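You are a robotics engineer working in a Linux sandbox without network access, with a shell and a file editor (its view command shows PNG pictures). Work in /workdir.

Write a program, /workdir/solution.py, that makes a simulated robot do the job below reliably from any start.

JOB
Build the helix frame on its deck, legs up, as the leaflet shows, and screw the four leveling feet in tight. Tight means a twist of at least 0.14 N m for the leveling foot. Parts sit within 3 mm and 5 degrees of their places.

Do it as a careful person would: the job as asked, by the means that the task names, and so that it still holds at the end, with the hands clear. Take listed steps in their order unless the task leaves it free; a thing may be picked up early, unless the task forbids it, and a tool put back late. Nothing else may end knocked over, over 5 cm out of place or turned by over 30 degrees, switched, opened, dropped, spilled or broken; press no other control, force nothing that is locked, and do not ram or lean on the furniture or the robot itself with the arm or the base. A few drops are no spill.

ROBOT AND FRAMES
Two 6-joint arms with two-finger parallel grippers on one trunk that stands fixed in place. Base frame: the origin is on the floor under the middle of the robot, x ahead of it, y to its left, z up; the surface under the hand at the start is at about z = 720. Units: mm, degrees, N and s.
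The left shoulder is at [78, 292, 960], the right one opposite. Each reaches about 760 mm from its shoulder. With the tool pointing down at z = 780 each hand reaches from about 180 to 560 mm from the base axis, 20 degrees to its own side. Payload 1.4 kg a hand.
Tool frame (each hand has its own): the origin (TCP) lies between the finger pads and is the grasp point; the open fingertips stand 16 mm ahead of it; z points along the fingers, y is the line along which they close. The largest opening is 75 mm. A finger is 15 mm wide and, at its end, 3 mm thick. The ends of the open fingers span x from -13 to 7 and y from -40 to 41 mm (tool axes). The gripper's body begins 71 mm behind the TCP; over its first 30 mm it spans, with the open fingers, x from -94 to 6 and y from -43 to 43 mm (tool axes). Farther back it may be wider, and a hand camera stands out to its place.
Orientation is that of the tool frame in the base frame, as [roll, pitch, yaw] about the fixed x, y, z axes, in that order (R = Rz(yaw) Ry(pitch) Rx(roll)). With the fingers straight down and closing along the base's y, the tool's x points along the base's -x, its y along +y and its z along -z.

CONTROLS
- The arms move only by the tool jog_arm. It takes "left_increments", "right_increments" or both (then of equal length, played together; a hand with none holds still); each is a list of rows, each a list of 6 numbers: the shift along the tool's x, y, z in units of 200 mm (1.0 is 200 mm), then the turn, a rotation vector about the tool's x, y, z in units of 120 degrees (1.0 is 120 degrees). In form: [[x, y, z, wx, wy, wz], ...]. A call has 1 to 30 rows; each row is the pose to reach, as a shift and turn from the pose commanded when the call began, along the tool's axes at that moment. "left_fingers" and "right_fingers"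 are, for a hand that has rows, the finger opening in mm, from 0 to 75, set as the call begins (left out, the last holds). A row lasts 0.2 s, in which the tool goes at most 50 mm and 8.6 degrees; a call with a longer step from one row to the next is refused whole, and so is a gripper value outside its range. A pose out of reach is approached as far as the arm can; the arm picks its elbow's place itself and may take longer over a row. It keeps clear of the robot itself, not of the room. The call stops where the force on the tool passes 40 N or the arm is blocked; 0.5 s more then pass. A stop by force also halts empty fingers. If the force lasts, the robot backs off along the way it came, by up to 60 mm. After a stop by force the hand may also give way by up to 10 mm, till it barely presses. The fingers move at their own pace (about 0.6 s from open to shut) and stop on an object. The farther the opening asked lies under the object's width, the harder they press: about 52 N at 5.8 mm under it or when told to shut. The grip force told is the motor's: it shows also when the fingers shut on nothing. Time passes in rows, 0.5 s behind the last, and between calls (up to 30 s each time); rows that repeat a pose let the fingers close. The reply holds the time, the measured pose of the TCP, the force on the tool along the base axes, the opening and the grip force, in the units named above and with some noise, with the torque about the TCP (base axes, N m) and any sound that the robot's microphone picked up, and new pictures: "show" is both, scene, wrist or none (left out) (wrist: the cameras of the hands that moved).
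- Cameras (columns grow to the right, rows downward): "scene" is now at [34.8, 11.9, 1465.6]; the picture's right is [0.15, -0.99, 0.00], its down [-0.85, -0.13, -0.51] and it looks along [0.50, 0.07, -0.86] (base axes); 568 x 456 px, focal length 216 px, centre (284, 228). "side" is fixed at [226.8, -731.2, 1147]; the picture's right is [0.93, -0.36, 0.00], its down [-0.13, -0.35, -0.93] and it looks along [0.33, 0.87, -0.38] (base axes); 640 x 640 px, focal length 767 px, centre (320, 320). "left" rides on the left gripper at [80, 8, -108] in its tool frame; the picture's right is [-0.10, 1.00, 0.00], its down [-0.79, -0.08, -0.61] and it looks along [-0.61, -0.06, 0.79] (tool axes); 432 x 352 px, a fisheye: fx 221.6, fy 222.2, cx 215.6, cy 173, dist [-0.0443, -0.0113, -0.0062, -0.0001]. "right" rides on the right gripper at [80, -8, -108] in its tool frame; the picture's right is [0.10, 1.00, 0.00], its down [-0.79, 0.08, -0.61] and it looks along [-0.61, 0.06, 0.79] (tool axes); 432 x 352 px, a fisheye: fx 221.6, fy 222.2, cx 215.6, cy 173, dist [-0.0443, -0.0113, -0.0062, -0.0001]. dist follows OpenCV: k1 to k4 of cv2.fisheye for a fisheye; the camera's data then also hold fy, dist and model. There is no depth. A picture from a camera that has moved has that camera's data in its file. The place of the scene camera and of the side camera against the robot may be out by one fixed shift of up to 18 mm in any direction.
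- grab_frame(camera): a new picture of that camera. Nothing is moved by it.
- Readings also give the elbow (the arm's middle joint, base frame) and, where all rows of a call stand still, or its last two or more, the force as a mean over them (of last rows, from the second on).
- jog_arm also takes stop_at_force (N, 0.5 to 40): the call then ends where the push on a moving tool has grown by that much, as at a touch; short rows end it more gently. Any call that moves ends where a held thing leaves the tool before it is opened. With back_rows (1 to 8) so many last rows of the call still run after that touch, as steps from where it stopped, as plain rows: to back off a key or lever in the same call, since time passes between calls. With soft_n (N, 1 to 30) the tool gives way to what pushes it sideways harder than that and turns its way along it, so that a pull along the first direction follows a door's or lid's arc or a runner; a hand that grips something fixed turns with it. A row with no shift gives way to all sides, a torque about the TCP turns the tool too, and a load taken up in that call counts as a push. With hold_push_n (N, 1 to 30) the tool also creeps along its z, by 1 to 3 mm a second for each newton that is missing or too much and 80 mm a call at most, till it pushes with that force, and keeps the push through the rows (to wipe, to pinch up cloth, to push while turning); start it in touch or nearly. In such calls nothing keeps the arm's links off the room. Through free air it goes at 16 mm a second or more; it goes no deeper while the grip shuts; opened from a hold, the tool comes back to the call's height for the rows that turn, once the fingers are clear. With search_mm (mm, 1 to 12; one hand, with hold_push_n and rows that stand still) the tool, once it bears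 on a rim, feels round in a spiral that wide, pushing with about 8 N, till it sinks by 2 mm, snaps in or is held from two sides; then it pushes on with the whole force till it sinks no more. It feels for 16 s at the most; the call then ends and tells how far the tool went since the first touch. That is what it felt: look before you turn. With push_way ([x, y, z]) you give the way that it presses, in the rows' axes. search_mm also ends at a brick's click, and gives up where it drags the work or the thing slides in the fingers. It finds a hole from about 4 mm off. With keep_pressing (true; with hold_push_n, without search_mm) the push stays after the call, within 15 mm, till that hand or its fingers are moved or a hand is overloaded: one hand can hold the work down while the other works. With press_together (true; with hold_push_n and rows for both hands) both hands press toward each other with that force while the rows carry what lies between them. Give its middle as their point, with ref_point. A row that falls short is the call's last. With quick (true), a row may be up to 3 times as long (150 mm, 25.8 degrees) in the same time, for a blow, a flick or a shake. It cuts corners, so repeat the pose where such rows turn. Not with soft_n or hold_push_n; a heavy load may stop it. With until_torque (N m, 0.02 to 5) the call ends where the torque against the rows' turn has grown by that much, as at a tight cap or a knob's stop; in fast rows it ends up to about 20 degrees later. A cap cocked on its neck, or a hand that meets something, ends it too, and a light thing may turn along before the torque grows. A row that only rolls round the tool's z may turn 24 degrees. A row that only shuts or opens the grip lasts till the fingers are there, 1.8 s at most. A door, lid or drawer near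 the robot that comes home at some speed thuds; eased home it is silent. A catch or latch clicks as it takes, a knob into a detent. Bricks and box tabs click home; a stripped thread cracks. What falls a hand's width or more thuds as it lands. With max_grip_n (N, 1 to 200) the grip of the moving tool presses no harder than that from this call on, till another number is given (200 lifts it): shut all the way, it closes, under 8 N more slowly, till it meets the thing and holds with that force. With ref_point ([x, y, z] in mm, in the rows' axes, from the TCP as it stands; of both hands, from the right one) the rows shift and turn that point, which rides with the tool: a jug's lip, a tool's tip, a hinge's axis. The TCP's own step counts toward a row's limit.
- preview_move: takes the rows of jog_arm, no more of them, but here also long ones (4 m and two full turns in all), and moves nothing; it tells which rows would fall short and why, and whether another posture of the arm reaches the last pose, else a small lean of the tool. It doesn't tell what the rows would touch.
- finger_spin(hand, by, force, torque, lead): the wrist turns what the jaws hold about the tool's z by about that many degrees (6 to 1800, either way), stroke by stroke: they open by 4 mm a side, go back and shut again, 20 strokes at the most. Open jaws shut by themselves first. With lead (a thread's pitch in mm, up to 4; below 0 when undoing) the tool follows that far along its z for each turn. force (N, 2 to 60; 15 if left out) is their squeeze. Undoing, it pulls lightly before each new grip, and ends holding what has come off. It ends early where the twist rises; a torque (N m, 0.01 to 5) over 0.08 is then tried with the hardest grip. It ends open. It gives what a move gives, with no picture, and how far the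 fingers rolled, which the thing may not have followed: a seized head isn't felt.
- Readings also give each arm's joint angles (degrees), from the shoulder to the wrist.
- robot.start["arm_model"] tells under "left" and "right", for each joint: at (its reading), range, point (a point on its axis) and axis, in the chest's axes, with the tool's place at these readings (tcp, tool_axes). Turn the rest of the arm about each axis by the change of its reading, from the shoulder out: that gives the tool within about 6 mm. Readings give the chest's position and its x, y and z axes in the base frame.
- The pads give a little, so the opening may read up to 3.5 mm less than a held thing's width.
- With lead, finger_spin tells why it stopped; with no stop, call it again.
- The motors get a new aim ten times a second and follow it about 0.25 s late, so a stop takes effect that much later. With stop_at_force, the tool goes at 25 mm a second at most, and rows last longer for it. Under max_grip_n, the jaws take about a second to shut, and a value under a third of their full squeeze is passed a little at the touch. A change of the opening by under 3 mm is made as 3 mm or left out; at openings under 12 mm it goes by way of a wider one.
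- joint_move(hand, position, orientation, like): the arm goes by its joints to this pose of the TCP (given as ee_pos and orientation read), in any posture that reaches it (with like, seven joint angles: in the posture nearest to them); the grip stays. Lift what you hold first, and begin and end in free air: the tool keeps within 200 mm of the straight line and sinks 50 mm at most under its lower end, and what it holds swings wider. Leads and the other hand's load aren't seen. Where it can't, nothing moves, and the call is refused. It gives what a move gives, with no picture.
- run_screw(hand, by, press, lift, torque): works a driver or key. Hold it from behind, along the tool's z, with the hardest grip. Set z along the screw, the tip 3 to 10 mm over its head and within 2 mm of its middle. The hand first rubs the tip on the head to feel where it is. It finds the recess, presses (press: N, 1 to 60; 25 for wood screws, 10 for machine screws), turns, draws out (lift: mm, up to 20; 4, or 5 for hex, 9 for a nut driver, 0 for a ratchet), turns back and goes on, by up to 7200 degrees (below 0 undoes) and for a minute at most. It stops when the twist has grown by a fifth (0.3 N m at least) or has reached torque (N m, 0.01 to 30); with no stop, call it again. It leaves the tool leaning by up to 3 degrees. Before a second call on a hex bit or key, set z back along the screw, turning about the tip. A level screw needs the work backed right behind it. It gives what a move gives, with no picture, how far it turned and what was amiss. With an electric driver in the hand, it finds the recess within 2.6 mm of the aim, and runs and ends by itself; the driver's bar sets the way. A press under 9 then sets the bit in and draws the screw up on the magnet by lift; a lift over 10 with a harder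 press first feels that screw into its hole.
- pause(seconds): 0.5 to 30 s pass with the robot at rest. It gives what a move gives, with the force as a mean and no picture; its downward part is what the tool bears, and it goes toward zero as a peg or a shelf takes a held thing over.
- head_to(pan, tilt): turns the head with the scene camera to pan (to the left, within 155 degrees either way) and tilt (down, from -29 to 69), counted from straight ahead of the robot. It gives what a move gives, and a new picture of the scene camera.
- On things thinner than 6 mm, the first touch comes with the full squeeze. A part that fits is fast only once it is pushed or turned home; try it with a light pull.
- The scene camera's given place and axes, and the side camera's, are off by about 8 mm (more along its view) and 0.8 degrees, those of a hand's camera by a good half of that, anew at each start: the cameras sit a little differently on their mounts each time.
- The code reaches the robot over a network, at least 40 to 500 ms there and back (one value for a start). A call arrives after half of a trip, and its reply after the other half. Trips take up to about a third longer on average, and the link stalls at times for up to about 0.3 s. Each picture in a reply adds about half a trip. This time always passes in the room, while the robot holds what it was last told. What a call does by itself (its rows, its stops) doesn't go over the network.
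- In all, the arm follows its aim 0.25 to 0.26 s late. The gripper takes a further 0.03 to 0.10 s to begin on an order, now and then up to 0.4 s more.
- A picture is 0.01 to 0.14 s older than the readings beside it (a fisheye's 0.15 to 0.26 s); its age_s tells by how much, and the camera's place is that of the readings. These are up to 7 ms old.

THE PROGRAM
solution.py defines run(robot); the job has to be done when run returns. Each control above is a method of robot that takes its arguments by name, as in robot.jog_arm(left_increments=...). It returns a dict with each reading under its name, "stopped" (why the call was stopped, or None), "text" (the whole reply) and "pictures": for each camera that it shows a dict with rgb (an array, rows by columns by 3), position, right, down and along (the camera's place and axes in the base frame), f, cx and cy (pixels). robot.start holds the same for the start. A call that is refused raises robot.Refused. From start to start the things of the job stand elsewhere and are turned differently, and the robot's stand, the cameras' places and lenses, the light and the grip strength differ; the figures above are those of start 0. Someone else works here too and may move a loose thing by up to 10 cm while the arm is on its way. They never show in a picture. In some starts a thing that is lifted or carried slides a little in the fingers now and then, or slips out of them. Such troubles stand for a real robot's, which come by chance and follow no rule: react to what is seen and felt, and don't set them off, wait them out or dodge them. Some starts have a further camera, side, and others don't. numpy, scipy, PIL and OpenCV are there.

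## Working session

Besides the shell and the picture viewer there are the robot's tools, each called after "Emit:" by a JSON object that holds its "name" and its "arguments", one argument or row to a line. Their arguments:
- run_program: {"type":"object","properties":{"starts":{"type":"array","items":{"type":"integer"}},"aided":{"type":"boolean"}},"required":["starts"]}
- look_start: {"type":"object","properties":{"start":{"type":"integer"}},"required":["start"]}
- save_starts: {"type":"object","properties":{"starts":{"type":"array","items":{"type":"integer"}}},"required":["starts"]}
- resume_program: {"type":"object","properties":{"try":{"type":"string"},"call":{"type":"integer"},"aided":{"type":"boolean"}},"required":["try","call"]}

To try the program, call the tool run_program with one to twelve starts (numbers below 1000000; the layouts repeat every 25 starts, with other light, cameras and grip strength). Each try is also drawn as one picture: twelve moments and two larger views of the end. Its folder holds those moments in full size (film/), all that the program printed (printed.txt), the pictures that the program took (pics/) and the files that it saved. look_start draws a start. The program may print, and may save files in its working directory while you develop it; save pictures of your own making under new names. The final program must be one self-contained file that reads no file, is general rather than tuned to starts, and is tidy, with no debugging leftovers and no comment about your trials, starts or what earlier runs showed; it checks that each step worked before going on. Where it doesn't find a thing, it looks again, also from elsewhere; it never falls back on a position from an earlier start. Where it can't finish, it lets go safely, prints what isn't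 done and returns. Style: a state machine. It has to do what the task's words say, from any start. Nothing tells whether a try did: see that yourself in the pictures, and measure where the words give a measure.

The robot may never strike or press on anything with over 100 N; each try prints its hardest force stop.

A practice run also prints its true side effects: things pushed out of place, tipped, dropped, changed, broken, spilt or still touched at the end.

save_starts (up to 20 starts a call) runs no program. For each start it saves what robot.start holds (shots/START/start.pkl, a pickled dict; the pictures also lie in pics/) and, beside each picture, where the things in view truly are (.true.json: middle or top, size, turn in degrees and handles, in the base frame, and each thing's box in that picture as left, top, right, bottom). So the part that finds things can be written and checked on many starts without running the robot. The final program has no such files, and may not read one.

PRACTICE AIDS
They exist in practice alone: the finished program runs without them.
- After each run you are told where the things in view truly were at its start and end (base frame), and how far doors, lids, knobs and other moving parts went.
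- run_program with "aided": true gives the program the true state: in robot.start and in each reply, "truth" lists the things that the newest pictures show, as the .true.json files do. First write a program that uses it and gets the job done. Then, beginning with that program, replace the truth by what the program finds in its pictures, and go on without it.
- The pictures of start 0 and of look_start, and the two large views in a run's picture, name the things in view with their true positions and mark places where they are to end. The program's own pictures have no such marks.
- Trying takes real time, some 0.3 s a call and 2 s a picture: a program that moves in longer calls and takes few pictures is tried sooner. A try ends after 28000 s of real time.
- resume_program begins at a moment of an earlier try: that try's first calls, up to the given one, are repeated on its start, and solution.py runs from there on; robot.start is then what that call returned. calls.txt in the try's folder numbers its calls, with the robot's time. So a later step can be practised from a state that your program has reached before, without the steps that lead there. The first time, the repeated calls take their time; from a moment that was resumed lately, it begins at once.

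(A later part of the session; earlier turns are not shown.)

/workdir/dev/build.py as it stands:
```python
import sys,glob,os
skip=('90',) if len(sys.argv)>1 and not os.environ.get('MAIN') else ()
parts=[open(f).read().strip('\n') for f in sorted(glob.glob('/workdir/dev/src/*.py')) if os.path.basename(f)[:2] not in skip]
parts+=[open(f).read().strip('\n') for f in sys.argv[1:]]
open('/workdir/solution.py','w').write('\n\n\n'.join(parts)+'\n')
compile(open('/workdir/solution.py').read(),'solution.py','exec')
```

```bash
cd /workdir/dev; cp -r src src_025; python3 build.py; wc ../solution.py; python3 -m pyflakes ../solution.py 2>&1 | head; sed -n 1,45p ../solution.py; grep -n "#" ../solution.py | grep -v "# ---" | cut -c1-190; awk 'length>130' ../solution.py | wc -l; awk 'length>150' ../solution.py | wc -l
```

```text
  2707  17303 141992 ../solution.py
python3.13: No module named pyflakes
import collections
import copy
import functools
import itertools
import math

import cv2
import numpy as np
from scipy import ndimage
from scipy.spatial import cKDTree, distance
from scipy.spatial.transform import Rotation

# ---------------------------------------------------------------- geometry

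EX, EY, EZ = np.eye(3)


def rot(vector):
    """Rotation matrix of a rotation vector given in degrees."""
    return cv2.Rodrigues(np.radians(np.asarray(vector, float)))[0]


def rotvec(matrix):
    """Rotation vector, in degrees, of a rotation matrix."""
    m = matrix
    v = np.array([m[2, 1] - m[1, 2], m[0, 2] - m[2, 0], m[1, 0] - m[0, 1]]) / 2
    sine, cosine = norm(v), (np.trace(m) - 1) / 2
    if sine < 1e-6:
        return np.degrees(v if cosine > 0 else cv2.Rodrigues(np.ascontiguousarray(m))[0].ravel())
    return v / sine * math.degrees(math.atan2(sine, cosine))


def from_euler(angles):
    return rot(angles[2] * EZ) @ rot(angles[1] * EY) @ rot(angles[0] * EX)


def to_euler(m):
    return np.degrees([math.atan2(m[2, 1], m[2, 2]), -math.asin(np.clip(m[2, 0], -1, 1)), math.atan2(m[1, 0], m[0, 0])])


def norm(v):
    return math.sqrt(float(np.dot(v, v)))


def unit(v):
127:ORANGE = (0.8, 0.0, -0.6)  # colour directions in which a top face stands out
251:HEAD, HEAD_RADIUS, STUD, STUD_RADIUS = 13.5, 15.0, 12.0, 4.0  # a foot's origin is the middle of its head
252:THREAD = 5.0  # how high a foot stands over its seat before it is turned
350:HAND_BALLS = np.array([(-44, 0, -190, 38), (-44, 0, -140, 38), (90, 0, -115, 32), (35, 0, -116, 18),  # middle and radius
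353:LIMB_BALLS = np.vstack([np.linspace(*np.eye(5)[:2], 5, False), np.linspace(*np.eye(5)[1:3], 6), np.eye(5)[3:]])  # shares of the bones
406:        self.depth = np.where(self.inside, np.inf, 0)  # how far each pixel sees before the robot is in the way
506:        sliver = (abs(flank[pick] - 0.03) < 0.04) & ~shape.flat[pick] & (not shape.black)  # its two edges get mixed up
645:JOINTS = [0, 1, 3, 4, 5, 6]  # of the seven readings, those that belong to real joints
744:SAG = np.array([0, 0.08, 0.05, 0.7, 0.3, 0.3])  # degrees that each joint yields per N m, unseen by its motor
745:TRUNK = (130, 840)  # front and top of the robot's own plate, from which the arms keep their distance
746:WALL = 440.0  # the nearest that the wall on the left, beyond the joist rack, can be
747:PLAY = np.array([0.9, 0.9, 0.9, 0.25, 0.25, 0.25])  # error of the tool's pose that is new at each place
766:        self.seat = self.target = None  # the seat on the deck that it stands in, and the one that it is meant for
767:        self.like = np.eye(4)  # which of its like turns it has in the seat
768:        self.width = 0.0  # the opening at which the fingers took it
769:        self.turned = 0.0  # how far it has been screwed in
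770:        self.shunned = 0.0  # for each grasp, how much speaks against trying it again
771:        self.failures = collections.Counter()  # how often, in this grasp, it failed to be seated or handed over
772:        self.searches = 0  # how often it has been searched for since it got lost
1088:SHAKE = np.array([0.3, 1.2, -1.1, 1.0, 0.6, 0.7])  # a swing, in degrees, that just frees each joint from its friction
1089:DRAG = np.array([0.25, 0.9, 0.3, 0.55, 0.5, 0.35])  # how far friction holds each joint behind its aim
1090:CALM = [*np.linspace(1.6, 0.6, 13), 0]  # swings that die away
1267:PAD_RADIUS = 11.2  # the raised disc on a foot's head
1268:RIM_RADIUS, RIM_HIGH, RIM_LOW = 14.5, 5.0, -5.3  # the head's knurled wall
1269:STABLE_TILTS = np.array([0, 48, 94, 180])  # on its stud, on stud and rim, on its rim, on its head
1270:POSSIBLE, LIKELY, SURE = 0.55, 0.75, 0.9  # scores of a part that is sought
1567:NEEDED, PLENTY = 6.0, 16.0  # room of a posture that will just do, and that leaves nothing to wish for
1569:GRAZE = 50.0  # the cost of a pose in which the hand may brush something
1570:STAND_OFF = 55.0  # how far a hand keeps back before it takes a part from the other
1571:PARTING = 11.0  # how far the giving hand then opens
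1572:PIVOT = 15.0  # how far a carried part may turn as it slides in the fingers
1573:APART = 40.0  # the gap that the arms keep between them
1615:        self.whim = np.zeros(3)  # a liking for lines of sight, which changes with each setback
1649:        return scores - 0.2 * np.clip(45 - self.world.spare(hand, tools), 0, 45)  # a stretched arm is less exact
1825:            return 16 * abs(sights @ tool[:3, 1]) - 12 * small * (sights[:, 0] - 0.3).clip(0)  # a foot hardly shows against the robot
1913:TURNS = 1440.0  # degrees that a foot takes to run down its thread
1969:ASKEW = (4.0, 30.0)  # the widest doubt of a foot's place and axis
1970:HOME = {"long joist": 3.5, "cross joist": 8, "leg": 12, "foot": 2.6}  # the height over its seat below which a part is in
1974:PATIENCE = 18  # setbacks with one part after which the job is given up
2010:        self.eyes = []  # the hands whose cameras are on the work
2011:        self.blanks = []  # spots at which something only looked like a missing part
2199:            if thorough > 1:  # begin with the foot square between the pads
2340:            foot.sure = False  # it gets a close look when its turn has come
30
0
```

```bash
cd /workdir/dev; cat src/65_plan.py
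```

```text
# ---------------------------------------------------------------- how each kind of part is held and where it goes

class Kind:
    """Grasps are tool poses in the part's frame. Its places, seats and then stands for a while, are poses in the deck's."""

    def __init__(self, shape, grasps, seats, turns, lift, stands=()):
        grasps = [g for g in grasps if not within(carry(g[0], BODY_POINTS), shape.boxes, 10).any()]
        self.shape, self.seats, self.places, self.lift = shape, seats, [*seats, *stands], lift
        self.grasps, self.costs, self.widths, self.openings = (np.array(column) for column in zip(*grasps))
        self.turns = np.array([turn(z=angle) for angle in np.arange(turns) * 360 / turns])


def joist_grasps(length):
    """Grasps from the top, and for a fallen joist from the bottom and across its height."""
    spots = np.arange(20 - length / 2, length / 2 - 10, 10)
    cuts = [*CROSS_ROWS] if length > 300 else []
    tops = [(down((x, 0, -10), yaw, tilt), 0.08 * max(abs(x) - 20, 0) + 0.08 * abs(tilt), JOIST_WIDTH, 28)
            for x in spots for yaw in (0, 180) for tilt in range(-30, 41, 10) if all(abs(x - cut) > 14 for cut in cuts)]
    fallen = [(shift(z=-20) @ turn(x=roll) @ down((x, 0, height), yaw, tilt), 3 + 0.04 * abs(x) + 0.1 * abs(tilt), width, width + 18)
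              for roll, height, width in ((180, 10, JOIST_WIDTH), (90, 14.5, 40), (-90, 14.5, 40))
              for x in (-118, -90, -25, 25, 90, 118) for yaw in (0, 180) for tilt in range(-30, 31, 15)]
    return tops + fallen


def leg_grasps():
    """Grasps from the top, and for a fallen leg from the side."""
    tops = [(down((0, 0, -22), yaw, tilt) @ shift(2, 0, -5), 0.04 * abs(tilt) + 0.002 * tilt ** 2, LEG_WIDTH, 46)
            for yaw in range(0, 360, 90) for tilt in range(-45, 61, 15)]
    fallen = [(turn(z=yaw) @ shift(z=z) @ turn(y=90) @ down((0, 0, height), flip, tilt), cost + 0.08 * abs(tilt), LEG_WIDTH, opening)
              for yaw in range(0, 360, 90) for z in (-15, -38, -62, -85) for flip in (0, 180) for tilt in range(-45, 46, 15)
              for height, opening, cost in ((10, 46, 3), (16, 36, 7))]
    return tops + fallen


def head_grasp(yaw, tilt, depth=5.0):
    """A grasp of a foot's head, with the fingertips this far beyond its middle."""
    return down((0, 0, 0), yaw, tilt) @ shift(1.5, 0, depth - 16)


def stud_grasp(tilt):
    """A grasp of a foot's stud, with the fingertips just short of the head."""
    pose = down((0, 0, 0), 0, 180 + tilt) @ shift(1, 0, -11)
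    return shift(z=-HEAD / 2 - 3.5 - carry(pose, [(7, 0, 16), (-8, 0, 16)])[:, 2].max()) @ pose


def foot_grasps():
    """The same grasps of head and stud from each like turn. Those of no set width are rough: they serve only to move it."""
    heads = [(head_grasp(0, tilt), 0.07 * abs(tilt) + 0.12 * max(tilt - 35, 0) + cramped, 2 * HEAD_RADIUS, opening)
             for tilt in range(-90, 91, 15) for opening, cramped in ((46, 0), (39, 4))]
    studs = [(stud_grasp(tilt), 0.02 * abs(tilt), 2 * STUD_RADIUS, 24) for tilt in range(-20, 101, 10)]
    rough = [(shift(z=-STUD / 2) @ turn(x=side) @ head_grasp(0, 0), 4, 0, 42) for side in (90, -90)]
    rough += [(head_grasp(0, tilt, depth), 5 - depth, 0, 42) for tilt in range(-180, 180, 30) for depth in (0, -4)]
    return [(turn(z=yaw) @ pose, *rest) for yaw in range(0, 360, 15) for pose, *rest in heads + studs + rough]


KINDS = {
    "long joist": Kind(LONG_JOIST, joist_grasps(320), [shift(0, y, FRAME_TOP) for y in LONG_ROWS], 2, 68,
                       [shift(0, y, FRAME_TOP + 7) for y in (-45, 45)]),
    "cross joist": Kind(CROSS_JOIST, joist_grasps(260), [planar(x, 0, FRAME_TOP, 90) for x in CROSS_ROWS], 2, 68,
                        [planar(x, y, FRAME_TOP + 40, 90) for x in (-67, 67) for y in (-16, 16)]),
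    "leg": Kind(LEG, leg_grasps(), [shift(x, y, DECK_TOP + LEG_HEIGHT) for x, y in POCKETS], 4, 60,
                [shift(x, y, DECK_TOP + LEG_HEIGHT) for x in (-50, 50) for y in (-45, 45)]),
    "foot": Kind(FOOT, foot_grasps(), [shift(x, y, DECK_TOP + LEG_HEIGHT + THREAD + HEAD / 2) for x, y in POCKETS], 24, 42),
}

# ---------------------------------------------------------------- planning

NEEDED, PLENTY = 6.0, 16.0  # room of a posture that will just do, and that leaves nothing to wish for
NEVER = -1000.0
GRAZE = 50.0  # the cost of a pose in which the hand may brush something
STAND_OFF = 55.0  # how far a hand keeps back before it takes a part from the other
PARTING = 11.0  # how far the giving hand then opens
PIVOT = 15.0  # how far a carried part may turn as it slides in the fingers
APART = 40.0  # the gap that the arms keep between them
PARKS = {"left": down((270, 310, 980)), "right": down((270, -390, 980))}
SPOTS = np.dstack([GRID, np.full(GRID.shape[:2], TABLE)])[::5, ::5].reshape(-1, 3)


def hand_blocks(opening):
    """Boxes, in the tool's frame, that hold the gripper with its camera while it lets go of something this wide."""
    blocks = [box((-94, 6), span(0, 96), (-105, -68)), box((-80, -8), span(0, 72), (-260, -105)),
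              box((66, 110), span(0, 52), (-135, -95)), box((0, 70), span(0, 20), (-126, -106))]
    return np.array(blocks + [box(x, span(0, opening + PARTING + 2 * y.max()), z) for x, y, z in map(np.transpose, FINGER_LAYERS)])


def spread_out(spots, ranks, apart, count):
    """The best of these spots that keep apart from each other."""
    chosen = []
    for spot in spots[np.argsort(-ranks)]:
        if len(chosen) < count and all(norm(spot - rival) > apart for rival in chosen):
            chosen.append(spot)
    return chosen


def weaker(first, second):
    """The score of two steps, one after the other."""
    return np.minimum(first, second) + 0.01 * (first + second)


class Route:
    """One way to bring a part nearer to its seat: who takes it and how, whether it is passed on, and where it stops.

    It may stop in another seat or on a stand; with no stop it is laid down in an open spot, to be taken anew.
    """

    def __init__(self, score, part, seat, hand=None, grasp=None, stop=None, passed=False):
        self.score, self.part, self.seat, self.hand, self.grasp = score, part, seat, hand, grasp
        self.stop, self.passed = stop, passed


class Planner:
    """Chooses hands, grasps and ways from what the world model holds."""

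    def __init__(self, world):
        self.world, self.fences, self.edge = world, [], None
        self.whim = np.zeros(3)  # a liking for lines of sight, which changes with each setback

    def relief(self, without=()):
        world = self.world
        return Relief([block for item in world.items if item not in without and item.parent not in HANDS and not item.lost
                       for block in carry(world.pose(item), item.shape.blocks)] + self.fences)

    def table(self, margin):
        """The spots that are on the table, or no farther than margin off it. It goes on a little beside the racks."""
        sides = [y for item in self.world.parts("rack") for y in carry(self.world.pose(item), item.shape.skin)[:, 1]]
        return SPOTS[(SPOTS[:, 0] > self.edge - margin) & (SPOTS[:, 1] > min(sides) - margin - 70) & (SPOTS[:, 1] < max(sides) + margin + 70)]

    def ease(self, hand, tools, openings, relief, lift, measured=False):
        """A score for working at each of these tool poses, having come straight down by lift. A measured grasp needs less margin."""
        needed, graze = (2.0, 2.0) if measured else (NEEDED, GRAZE)
        room = np.minimum(self.world.room(hand, tools), self.world.room(hand, shift(z=lift) @ tools) + 3)
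        openings, scores = np.broadcast_to(openings, room.shape), np.full(room.shape, NEVER)
        tips = hand_points(0)[:, 2] > -25
        for opening in np.unique(openings):
            tried = (room > needed) & (openings == opening)
            if tried.any():
                points = carry_all(tools[tried], hand_points(opening))
                lack = np.maximum(2 - relief.above(points[:, tips], 2).min(1), 3.5 - relief.above(points[:, ~tips], 6).min(1) / 2)
                snug = sum(relief.above(points, margin).min(1) < 2 for margin in (6, 12))
                scores[tried] = np.where(lack < 3, np.minimum(room[tried], PLENTY) - 2 * snug - (graze + 4 * lack) * (lack >= 0), NEVER)
        return scores

    def takes(self, hand, kind, pose, relief):
        """For each grasp, the score of taking a part that has this pose."""
        return self.ease(hand, pose @ kind.grasps, kind.openings, relief, kind.lift) - kind.costs

    def _puts(self, hand, kind, place, relief, grasps, widths, measured):
        tools = (self.world.frame("deck") @ kind.places[place] @ kind.turns)[:, None] @ grasps
        scores = self.ease(hand, tools, widths + 16, relief, kind.lift, measured)
        return scores - 0.2 * np.clip(45 - self.world.spare(hand, tools), 0, 45)  # a stretched arm is less exact

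    def puts(self, hand, kind, place, relief):
        """For each grasp, the score of putting a part in one of its places."""
        scores, exact = np.full(len(kind.grasps), NEVER), kind.widths > 0
        scores[exact] = self._puts(hand, kind, place, relief, kind.grasps[exact], kind.widths[exact], False).max(0)
        return scores - kind.costs

    def puts_held(self, part, place, relief):
        """For each like turn, the score of putting a held part in one of its places."""
        return self._puts(part.parent, KINDS[part.kind], place, relief, inv(part.pose)[None], part.width, True)[:, 0]

    def routes(self, parts, seats):
        """The best route for each of these like parts to each of these seats."""
        name, around = parts[0].kind, self.relief(parts)
        kind, world = KINDS[name], self.world
        stops = range(len(kind.seats), len(kind.places)) or world.free_seats(name)
        puts = functools.lru_cache(None)(lambda hand, place: self.puts(hand, kind, place, around))

        @functools.lru_cache(None)
        def onward(stop, seat):
            start = world.frame("deck") @ kind.places[stop]
            return max(weaker(self.takes(hand, kind, start, around), puts(hand, seat)).max() for hand in HANDS)

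        @functools.lru_cache(None)
        def takes(part, hand):
            if part.parent in HANDS:
                return np.array([PLENTY if part.parent == hand else NEVER])
            return self.takes(hand, kind, world.pose(part), self.relief([part])) - part.shunned

        @functools.lru_cache(None)
        def first_step(part, hand, place, passed):
            held = part.parent == hand
            if takes(part, hand).max() < NEVER / 2:
                return NEVER, None
            if passed:
                holds = (inv(part.pose)[None], [part.width]) if held else (kind.grasps, kind.widths)
                return next(self.pairs(kind, *holds, takes(part, hand), puts(other(hand), place)), (NEVER, None))[:2]
            if held:
                return self.puts_held(part, place, around).max() + 5, None
            scores = weaker(takes(part, hand), puts(hand, place))
            return scores.max(), scores.argmax()

        found = {}
        for part, seat in itertools.product(parts, seats):
            hand = max(HANDS, key=lambda side: takes(part, side).max())
            scores = takes(part, hand)
            best = Route(scores.max() - (30 if name == "foot" else 60), part, seat, hand, scores.argmax())
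            for passed, stop, hand in itertools.product((False, True), [seat, *stops], HANDS):
                toll = 12 * passed + 10 * (stop != seat) + 12 * part.failures[passed]
                if best.score < PLENTY - toll and (stop == seat or best.score < onward(stop, seat) - toll):
                    score, grasp = first_step(part, hand, stop, passed)
                    score = (score if stop == seat else weaker(score, onward(stop, seat))) - toll
                    if score > best.score:
                        best = Route(score, part, seat, hand, grasp, stop, passed)
            found[part, seat] = best
        return found

    def next_route(self, parts, seats):
        """Shares the seats out among the parts, and gives the hardest route; those that bode ill wait till last."""
        found = self.routes(parts, seats)
        count = min(len(parts), len(seats))
        shares = [[found[pair] for pair in zip(some, order)]
                  for some in itertools.combinations(parts, count) for order in itertools.permutations(seats, count)]
        best = max(shares, key=lambda routes: sum(max(route.score, -100) for route in routes))
        return min((route for route in best if route.score > NEVER / 2), default=None,
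                   key=lambda route: (route.stop is None or route.score < -GRAZE / 2 or np.max(route.part.shunned) > 9, route.score))

    @staticmethod
    def pairs(kind, grasps, widths, gives, gets):
        """Yields, best first, the score of giving and receiving grasps that leave each other alone, and these two."""
        givers = np.flatnonzero((gives > NEVER / 2) & (np.array(widths) > 0))
        getters, balls = np.flatnonzero(gets > NEVER / 2), HAND_BALLS[[1, 2, 4, 5, 6, 7]]
        if not len(givers) or not len(getters):
            return
        middles = [carry_all(poses, balls[:, :3]).reshape(-1, 3) for poses in (grasps[givers], kind.grasps[getters])]
        gaps = distance.cdist(*middles).reshape(len(givers), len(balls), len(getters), -1) - balls[:, 3, None, None] - balls[:, 3]
        scores = np.where(gaps.min((1, 3)) > 15, weaker(gives[givers, None], gets[getters]), NEVER)
        sight = np.linspace(CAMERA - 30 * EZ, (0, 0, 10), 10)[:-2]
        for at in np.argsort(-scores, axis=None)[:600]:
            i, j = np.unravel_index(at, scores.shape)
            giver, getter = givers[i], getters[j]
            own = np.vstack([hand_points(kind.openings[getter]), hand_points(kind.widths[getter]), sight])
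            points, blocks = carry(inv(grasps[giver]) @ kind.grasps[getter], own), hand_blocks(widths[giver])
            if scores[i, j] > NEVER / 2 and not within(points[own[:, 2] > -5], blocks, 2).any() \
                    and not within(points[own[:, 2] <= -5], blocks, 12).any():
                yield scores[i, j], giver, getter

    def meeting(self, part, stop):
        """A pose of the giving tool in the air, and a grasp by which the other hand can take the part there for its stop."""
        world, kind, relief, giver = self.world, KINDS[part.kind], self.relief(), part.parent
        taker, rng = other(giver), np.random.default_rng(part.failures[True])
        pairs = list(self.pairs(kind, inv(part.pose)[None], [part.width], np.array([PLENTY]), self.puts(taker, kind, stop, relief)))
        if not pairs:
            return None, None
        merits, _, grasps = (np.array(column) for column in zip(*pairs))
        picks, tools = rng.integers(len(pairs), size=12000), np.tile(np.eye(4), (12000, 1, 1))
        tools[:, :3, :3] = Rotation.from_quat(rng.normal(size=(12000, 4))).as_matrix()
        tools[:, :3, 3] = rng.uniform((280, -100, 900), (480, 100, 1040), (12000, 3))
        for scale in (1.0, 0.6, 0.3, 0.0):
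            takers = tools @ part.pose @ kind.grasps[grasps[picks]]
            room = np.min([world.room(hand, poses @ shift(z=-back))
                           for hand, poses in ((giver, tools), (taker, takers)) for back in (0, STAND_OFF)], 0)
            likings = 0.6 * merits[picks] - 2 * (tools + takers)[:, 2, 2] - 0.01 * tools[:, 2, 3]
            few = np.argsort(-np.minimum(room, PLENTY) - likings)[:400]
            gaps, limbs = world.gaps(giver, tools[few], takers[few]), len(LIMB_BALLS)
            apart = np.minimum(gaps[:, :limbs].min((1, 2)), gaps[..., :limbs].min((1, 2)))
            points = [carry_all(poses[few] @ shift(z=-back), hand_points(50)) for poses in (tools, takers) for back in (0, STAND_OFF)]
            points.append(carry_all(tools[few] @ part.pose, part.shape.skin))
            clear = relief.above(np.hstack(points), 16).min(1)
            room = np.min([room[few], NEEDED + (apart - APART - 5) / 3, NEEDED + (clear - 30) / 2], 0)
            order = np.argsort(-np.minimum(room, PLENTY) - likings[few] - 20 * (room > NEEDED))[:60]
            picks, tools = np.repeat(picks[few[order]], 40), np.repeat(tools[few[order]], 40, axis=0)
            noise = rng.normal(size=(2, len(tools), 3)) * scale * (np.arange(len(tools)) % 40 > 0)[:, None]
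            tools[:, :3, :3] = Rotation.from_rotvec(0.2 * noise[0]).as_matrix() @ tools[:, :3, :3]
            tools[:, :3, 3] += 25 * noise[1]
        return (tools[0], grasps[picks[0]]) if room[order[0]] > NEEDED else (None, None)

    def clearing(self, part):
        """A pose in an open spot at which the held part can be laid down, as low and as upright as may be."""
        hand, relief, opening = part.parent, self.relief(), part.width + 16
        spots = self.table(-70)
        rank = np.minimum(self.world.room(hand, np.array([down(spot + 30 * EZ) for spot in spots])), 20)
        rank += 6 * sum(relief.above(spots, margin) > -height for margin, height in ((30, 10), (50, 25), (70, 25)))
        tools = np.array([down(spot + 300 * EZ, yaw, tilt) for spot in spread_out(spots, rank, 50, 8)
                          for yaw in range(0, 360, 30) for tilt in range(-30, 46, 15)])
        tools[:, 2, 3] -= np.minimum(relief.above(carry_all(tools @ part.pose, part.shape.skin)).min(1) - 1,
                                     relief.above(carry_all(tools, hand_points(opening)), 2).min(1) - 3)
        poses = tools @ part.pose
        scores = self.ease(hand, tools, opening, relief, KINDS[part.kind].lift) + 10 * poses[:, 2, 2] - 0.3 * poses[:, 2, 3]
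        return poses[scores.argmax()]

    def stroke(self, foot):
        """The hand, tilt and yaws, in clockwise order, of the best stroke for turning a foot."""
        centre, relief = shift(*self.world.pose(foot)[:3, 3]), self.relief([foot])
        yaws, best = np.arange(360, -360, -5.0), (NEVER, None, 0, [])
        for hand, tilt in itertools.product(HANDS, (0, 12, 24, 36, 48)):
            tools = centre @ np.array([head_grasp(yaw, tilt, 2.0) for yaw in yaws[:72]])
            labels, count = ndimage.label(np.tile(self.ease(hand, tools, 48, relief, 30), 2) > NEEDED + 1)
            if count:
                run = yaws[labels == np.bincount(labels)[1:].argmax() + 1]
                best = max(best, (min(len(run) * 5, 200) - 2.0 * tilt, hand, tilt, run), key=lambda entry: entry[0])
        return best[1:]

    def haven(self, hand, rivals):
        """A pose near its park at which a hand leaves room for the other one at each of the poses rivals."""
        world, side = self.world, np.sign(PARKS[hand][1, 3])
        moves = np.array(list(itertools.product((0, -60, 60), (0, 70, 140), (0, 70, 140), (0, 20, 40), (0, 40, 80))))
        tools = np.array([down(PARKS[hand][:3, 3] + (x, side * y, z), side * yaw, tilt) for x, y, z, tilt, yaw in moves])
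        usable = (world.room(hand, tools) > NEEDED) & (self.relief().above(carry_all(tools, hand_points(75)), 16).min(1) > 25)
        gaps = np.min([world.gaps(hand, tools, rival).min((1, 2)) for rival in rivals], 0)
        return tools[np.where(usable, np.minimum(gaps, APART + 20) - 0.03 * abs(moves).sum(1), NEVER).argmax()]

    def outlooks(self, hand, point, far, favour, rivals):
        """Tool poses from which the hand's camera sees a point past the other arm, and their scores. favour rates lines of sight."""
        world, relief = self.world, self.relief()
        ahead = math.degrees(math.atan2(*(point - world.chains[hand].base)[1::-1]))
        options = np.array(list(itertools.product((0, 40, 90), range(-150, 151, 15), range(-30, 81, 10))))
        tools = np.array([down(point, ahead + yaw, tilt) @ shift(*(far + back) * np.array([0.24, 0, -0.97]) - CAMERA)
                          for back, yaw, tilt in options])
        room = world.room(hand, tools)
        usable = (room > 2) & (relief.above(carry_all(tools, hand_points(75)), 16).min(1) > 25)
        for rival in rivals:
            usable[usable] = world.gaps(hand, tools[usable], rival).min((1, 2)) > APART
        eyes, (middles, radii) = carry_all(tools, CAMERA[None])[:, 0], world.balls(other(hand), rivals[-1])
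        bulky = radii > 30
        hidden = (np.linalg.norm(np.linspace(point, eyes, 12)[..., None, :] - middles[bulky], axis=-1) < radii[bulky]).any((0, 2))
        sights = lengthen(eyes - point)
        scores = np.minimum(room, 12) - abs(options) @ (0.05, 0.025, 0.05) + favour(sights) + sights @ self.whim
        return tools, np.where(usable, scores - 15 * (hidden | ~relief.shows(eyes, point)), NEVER)

    def side_views(self, part, tool):
        """The free hand's outlooks on a part that the other is about to lower from this pose: along the fingers' closing line."""
        lift, small = KINDS[part.kind].lift, part.kind == "foot"

        def favour(sights):
            return 16 * abs(sights @ tool[:3, 1]) - 12 * small * (sights[:, 0] - 0.3).clip(0)  # a foot hardly shows against the robot

        return self.outlooks(other(part.parent), carry(tool @ part.pose, part.shape.skin.mean(0)) - lift / 2 * EZ,
                             190 if small else 260, favour, [tool, shift(z=-lift) @ tool, shift(z=-lift / 2) @ tool])

    def like_turn(self, part, stop):
        """The like turn in which a held part is best put at its stop, with the free hand looking on."""
        kind, scores = KINDS[part.kind], self.puts_held(part, stop, self.relief())
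        tools = shift(z=kind.lift) @ self.world.frame("deck") @ kind.places[stop] @ kind.turns @ inv(part.pose)
        good = np.flatnonzero(scores > scores.max() - 7)
        return kind.turns[max(good, key=lambda at: scores[at] + 0.25 * self.side_views(part, tools[at])[1].max(initial=-10))]

    def vantage(self, hand, tools, scores):
        """The best of these outlooks to which the hand finds a way, or None."""
        eyes = carry_all(tools, CAMERA[None])[:, 0]
        for tried in range(6):
            best = scores.argmax()
            if scores[best] > NEVER and self.way(hand, tools[best], 75)[1] < 6:
                return tools[best]
            scores = np.where(np.linalg.norm(eyes - eyes[best], axis=1) > 50 + 20 * tried, scores, NEVER)
        return None

    def way(self, hand, goal, opening):
        """Joint angles that lead to a tool pose over the things on the table and past the other arm, and the room that they lack."""
        world, relief, start, held = self.world, self.relief(), self.world.tool(hand), self.world.held(hand)
        bodies = [hand_points(opening)] + [carry(turn(y=pivot) @ held.pose, held.shape.skin) for pivot in (0, -PIVOT, PIVOT) if held]
        first, last, limits = world.angles[hand], world.readings(hand, goal), world.chains[hand].limits

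        def raised(pose, level):
            inward = unit(np.r_[world.chains[hand].base[:2] - pose[:2, 3], 0])
            tries = np.array([shift(*(inward * step + EZ * (level - pose[2, 3]))) @ pose for step in range(0, 160, 20)])
            return tries[np.minimum(world.room(hand, tries), NEEDED).argmax()]

        def rate(vias):
            stops = [first, *np.clip(vias, limits[:, 0] + 6, limits[:, 1] - 6), last] if len(vias) else [first, last]
            path = np.vstack([np.linspace(a, b, 2 + int(abs(b - a).max() / 3.5)) for a, b in zip(stops, stops[1:])])
            tools = world.tools(hand, path)
            clear = np.array([*(relief.above(carry_all(tools, body), 16).min(1) for body in bodies), 22 + 3 * (world.room(hand, tools) - 2),
                              world.gaps(hand, tools, world.tool(other(hand))).min((1, 2)) - 8])
            eased = 3.0 * np.arange(len(path))
            lack = (np.minimum(np.minimum(clear[:, :1] + eased, clear[:, -1:] + eased[::-1]), 22) - clear).max(0).clip(0)
            return (np.minimum(lack, 60) ** 2 + 0.1 * lack).sum() + len(path), stops[1:], lack.max()

        best, top, rng = rate([]), max(start[2, 3], goal[2, 3]), np.random.default_rng(0)
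        detours = [[raised(pose, top + rise) for pose in (start, goal)] for rise in (0, 35, 80, 130, 190)]
        detours += [[goal @ shift(z=-90)], [start @ shift(z=-90)], [start @ shift(z=-90), goal @ shift(z=-90)]]
        for vias in detours + [None] * 250:
            if best[2] < (2 if vias else 4):
                break
            if vias:
                vias = [world.readings(hand, pose) for pose in vias]
            else:
                vias = best[1][:-1] if len(best[1]) > 2 else np.linspace([first, *best[1]][-2], last, 3)[:2]
                vias = vias + rng.normal(size=(2, 6)) * rng.choice([3, 8, 20]) * (rng.random((2, 1)) < 0.7)
            best = min(best, rate(vias), key=lambda entry: entry[0])
        return best[1:]

    def pull(self):
        """The shift, first aside and then back, that brings the deck nearer yet leaves it well on the table."""
        world = self.world
        deck = world.frame("deck")
        rim = carry(deck, DECK.skin[DECK.skin[:, 2] == 0])
        others = cKDTree(np.vstack([carry(world.pose(item), item.shape.skin)[:, :2] for item in world.items
                                    if item.parent not in ("deck", *HANDS) and not item.lost]))
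        nearest = max(self.edge + 105, 245 + abs(deck[0, :2] * (135, 105)).max())
        best = (0.0, np.zeros(3))
        for length, side in itertools.product(np.arange(deck[0, 3] - nearest, 15, -10), range(-40, 41, 4)):
            gaps = [others.query((rim + (-back, side, 0))[:, :2])[0].min() for back in np.linspace(0, length, 12)]
            if min(gaps) > 2.5:
                best = max(best, (length + 3 * min(min(gaps), 14) - 0.6 * abs(side), np.array([-length, side, 0.0])),
                           key=lambda entry: entry[0])
        return best[1]

    def handle(self, way):
        """A free hand, and its grasp of one of the deck's brackets, to pull the deck this way."""
        world, relief, best = self.world, self.relief(), (-GRAZE / 2, None, None)
        grasps = np.array([down((i * x, j * y, 38), yaw + flip, tilt) for i in (1, -1) for j in (1, -1)
                           for x, y, yaw in ((101, 89, 90), (119, 71, 0)) for flip in (0, 180) for tilt in range(-20, 41, 10)])
        tools = world.frame("deck") @ grasps
        for hand in (hand for hand in HANDS if not world.held(hand)):
            scores = np.minimum(self.ease(hand, tools, 28, relief, 50), world.room(hand, shift(*way) @ tools))
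            scores -= 0.02 * tools[:, 0, 3] + 8 * tools[:, 2, 2]
            best = max(best, (scores.max(), hand, grasps[scores.argmax()]), key=lambda entry: entry[0])
        return best[1:]
```

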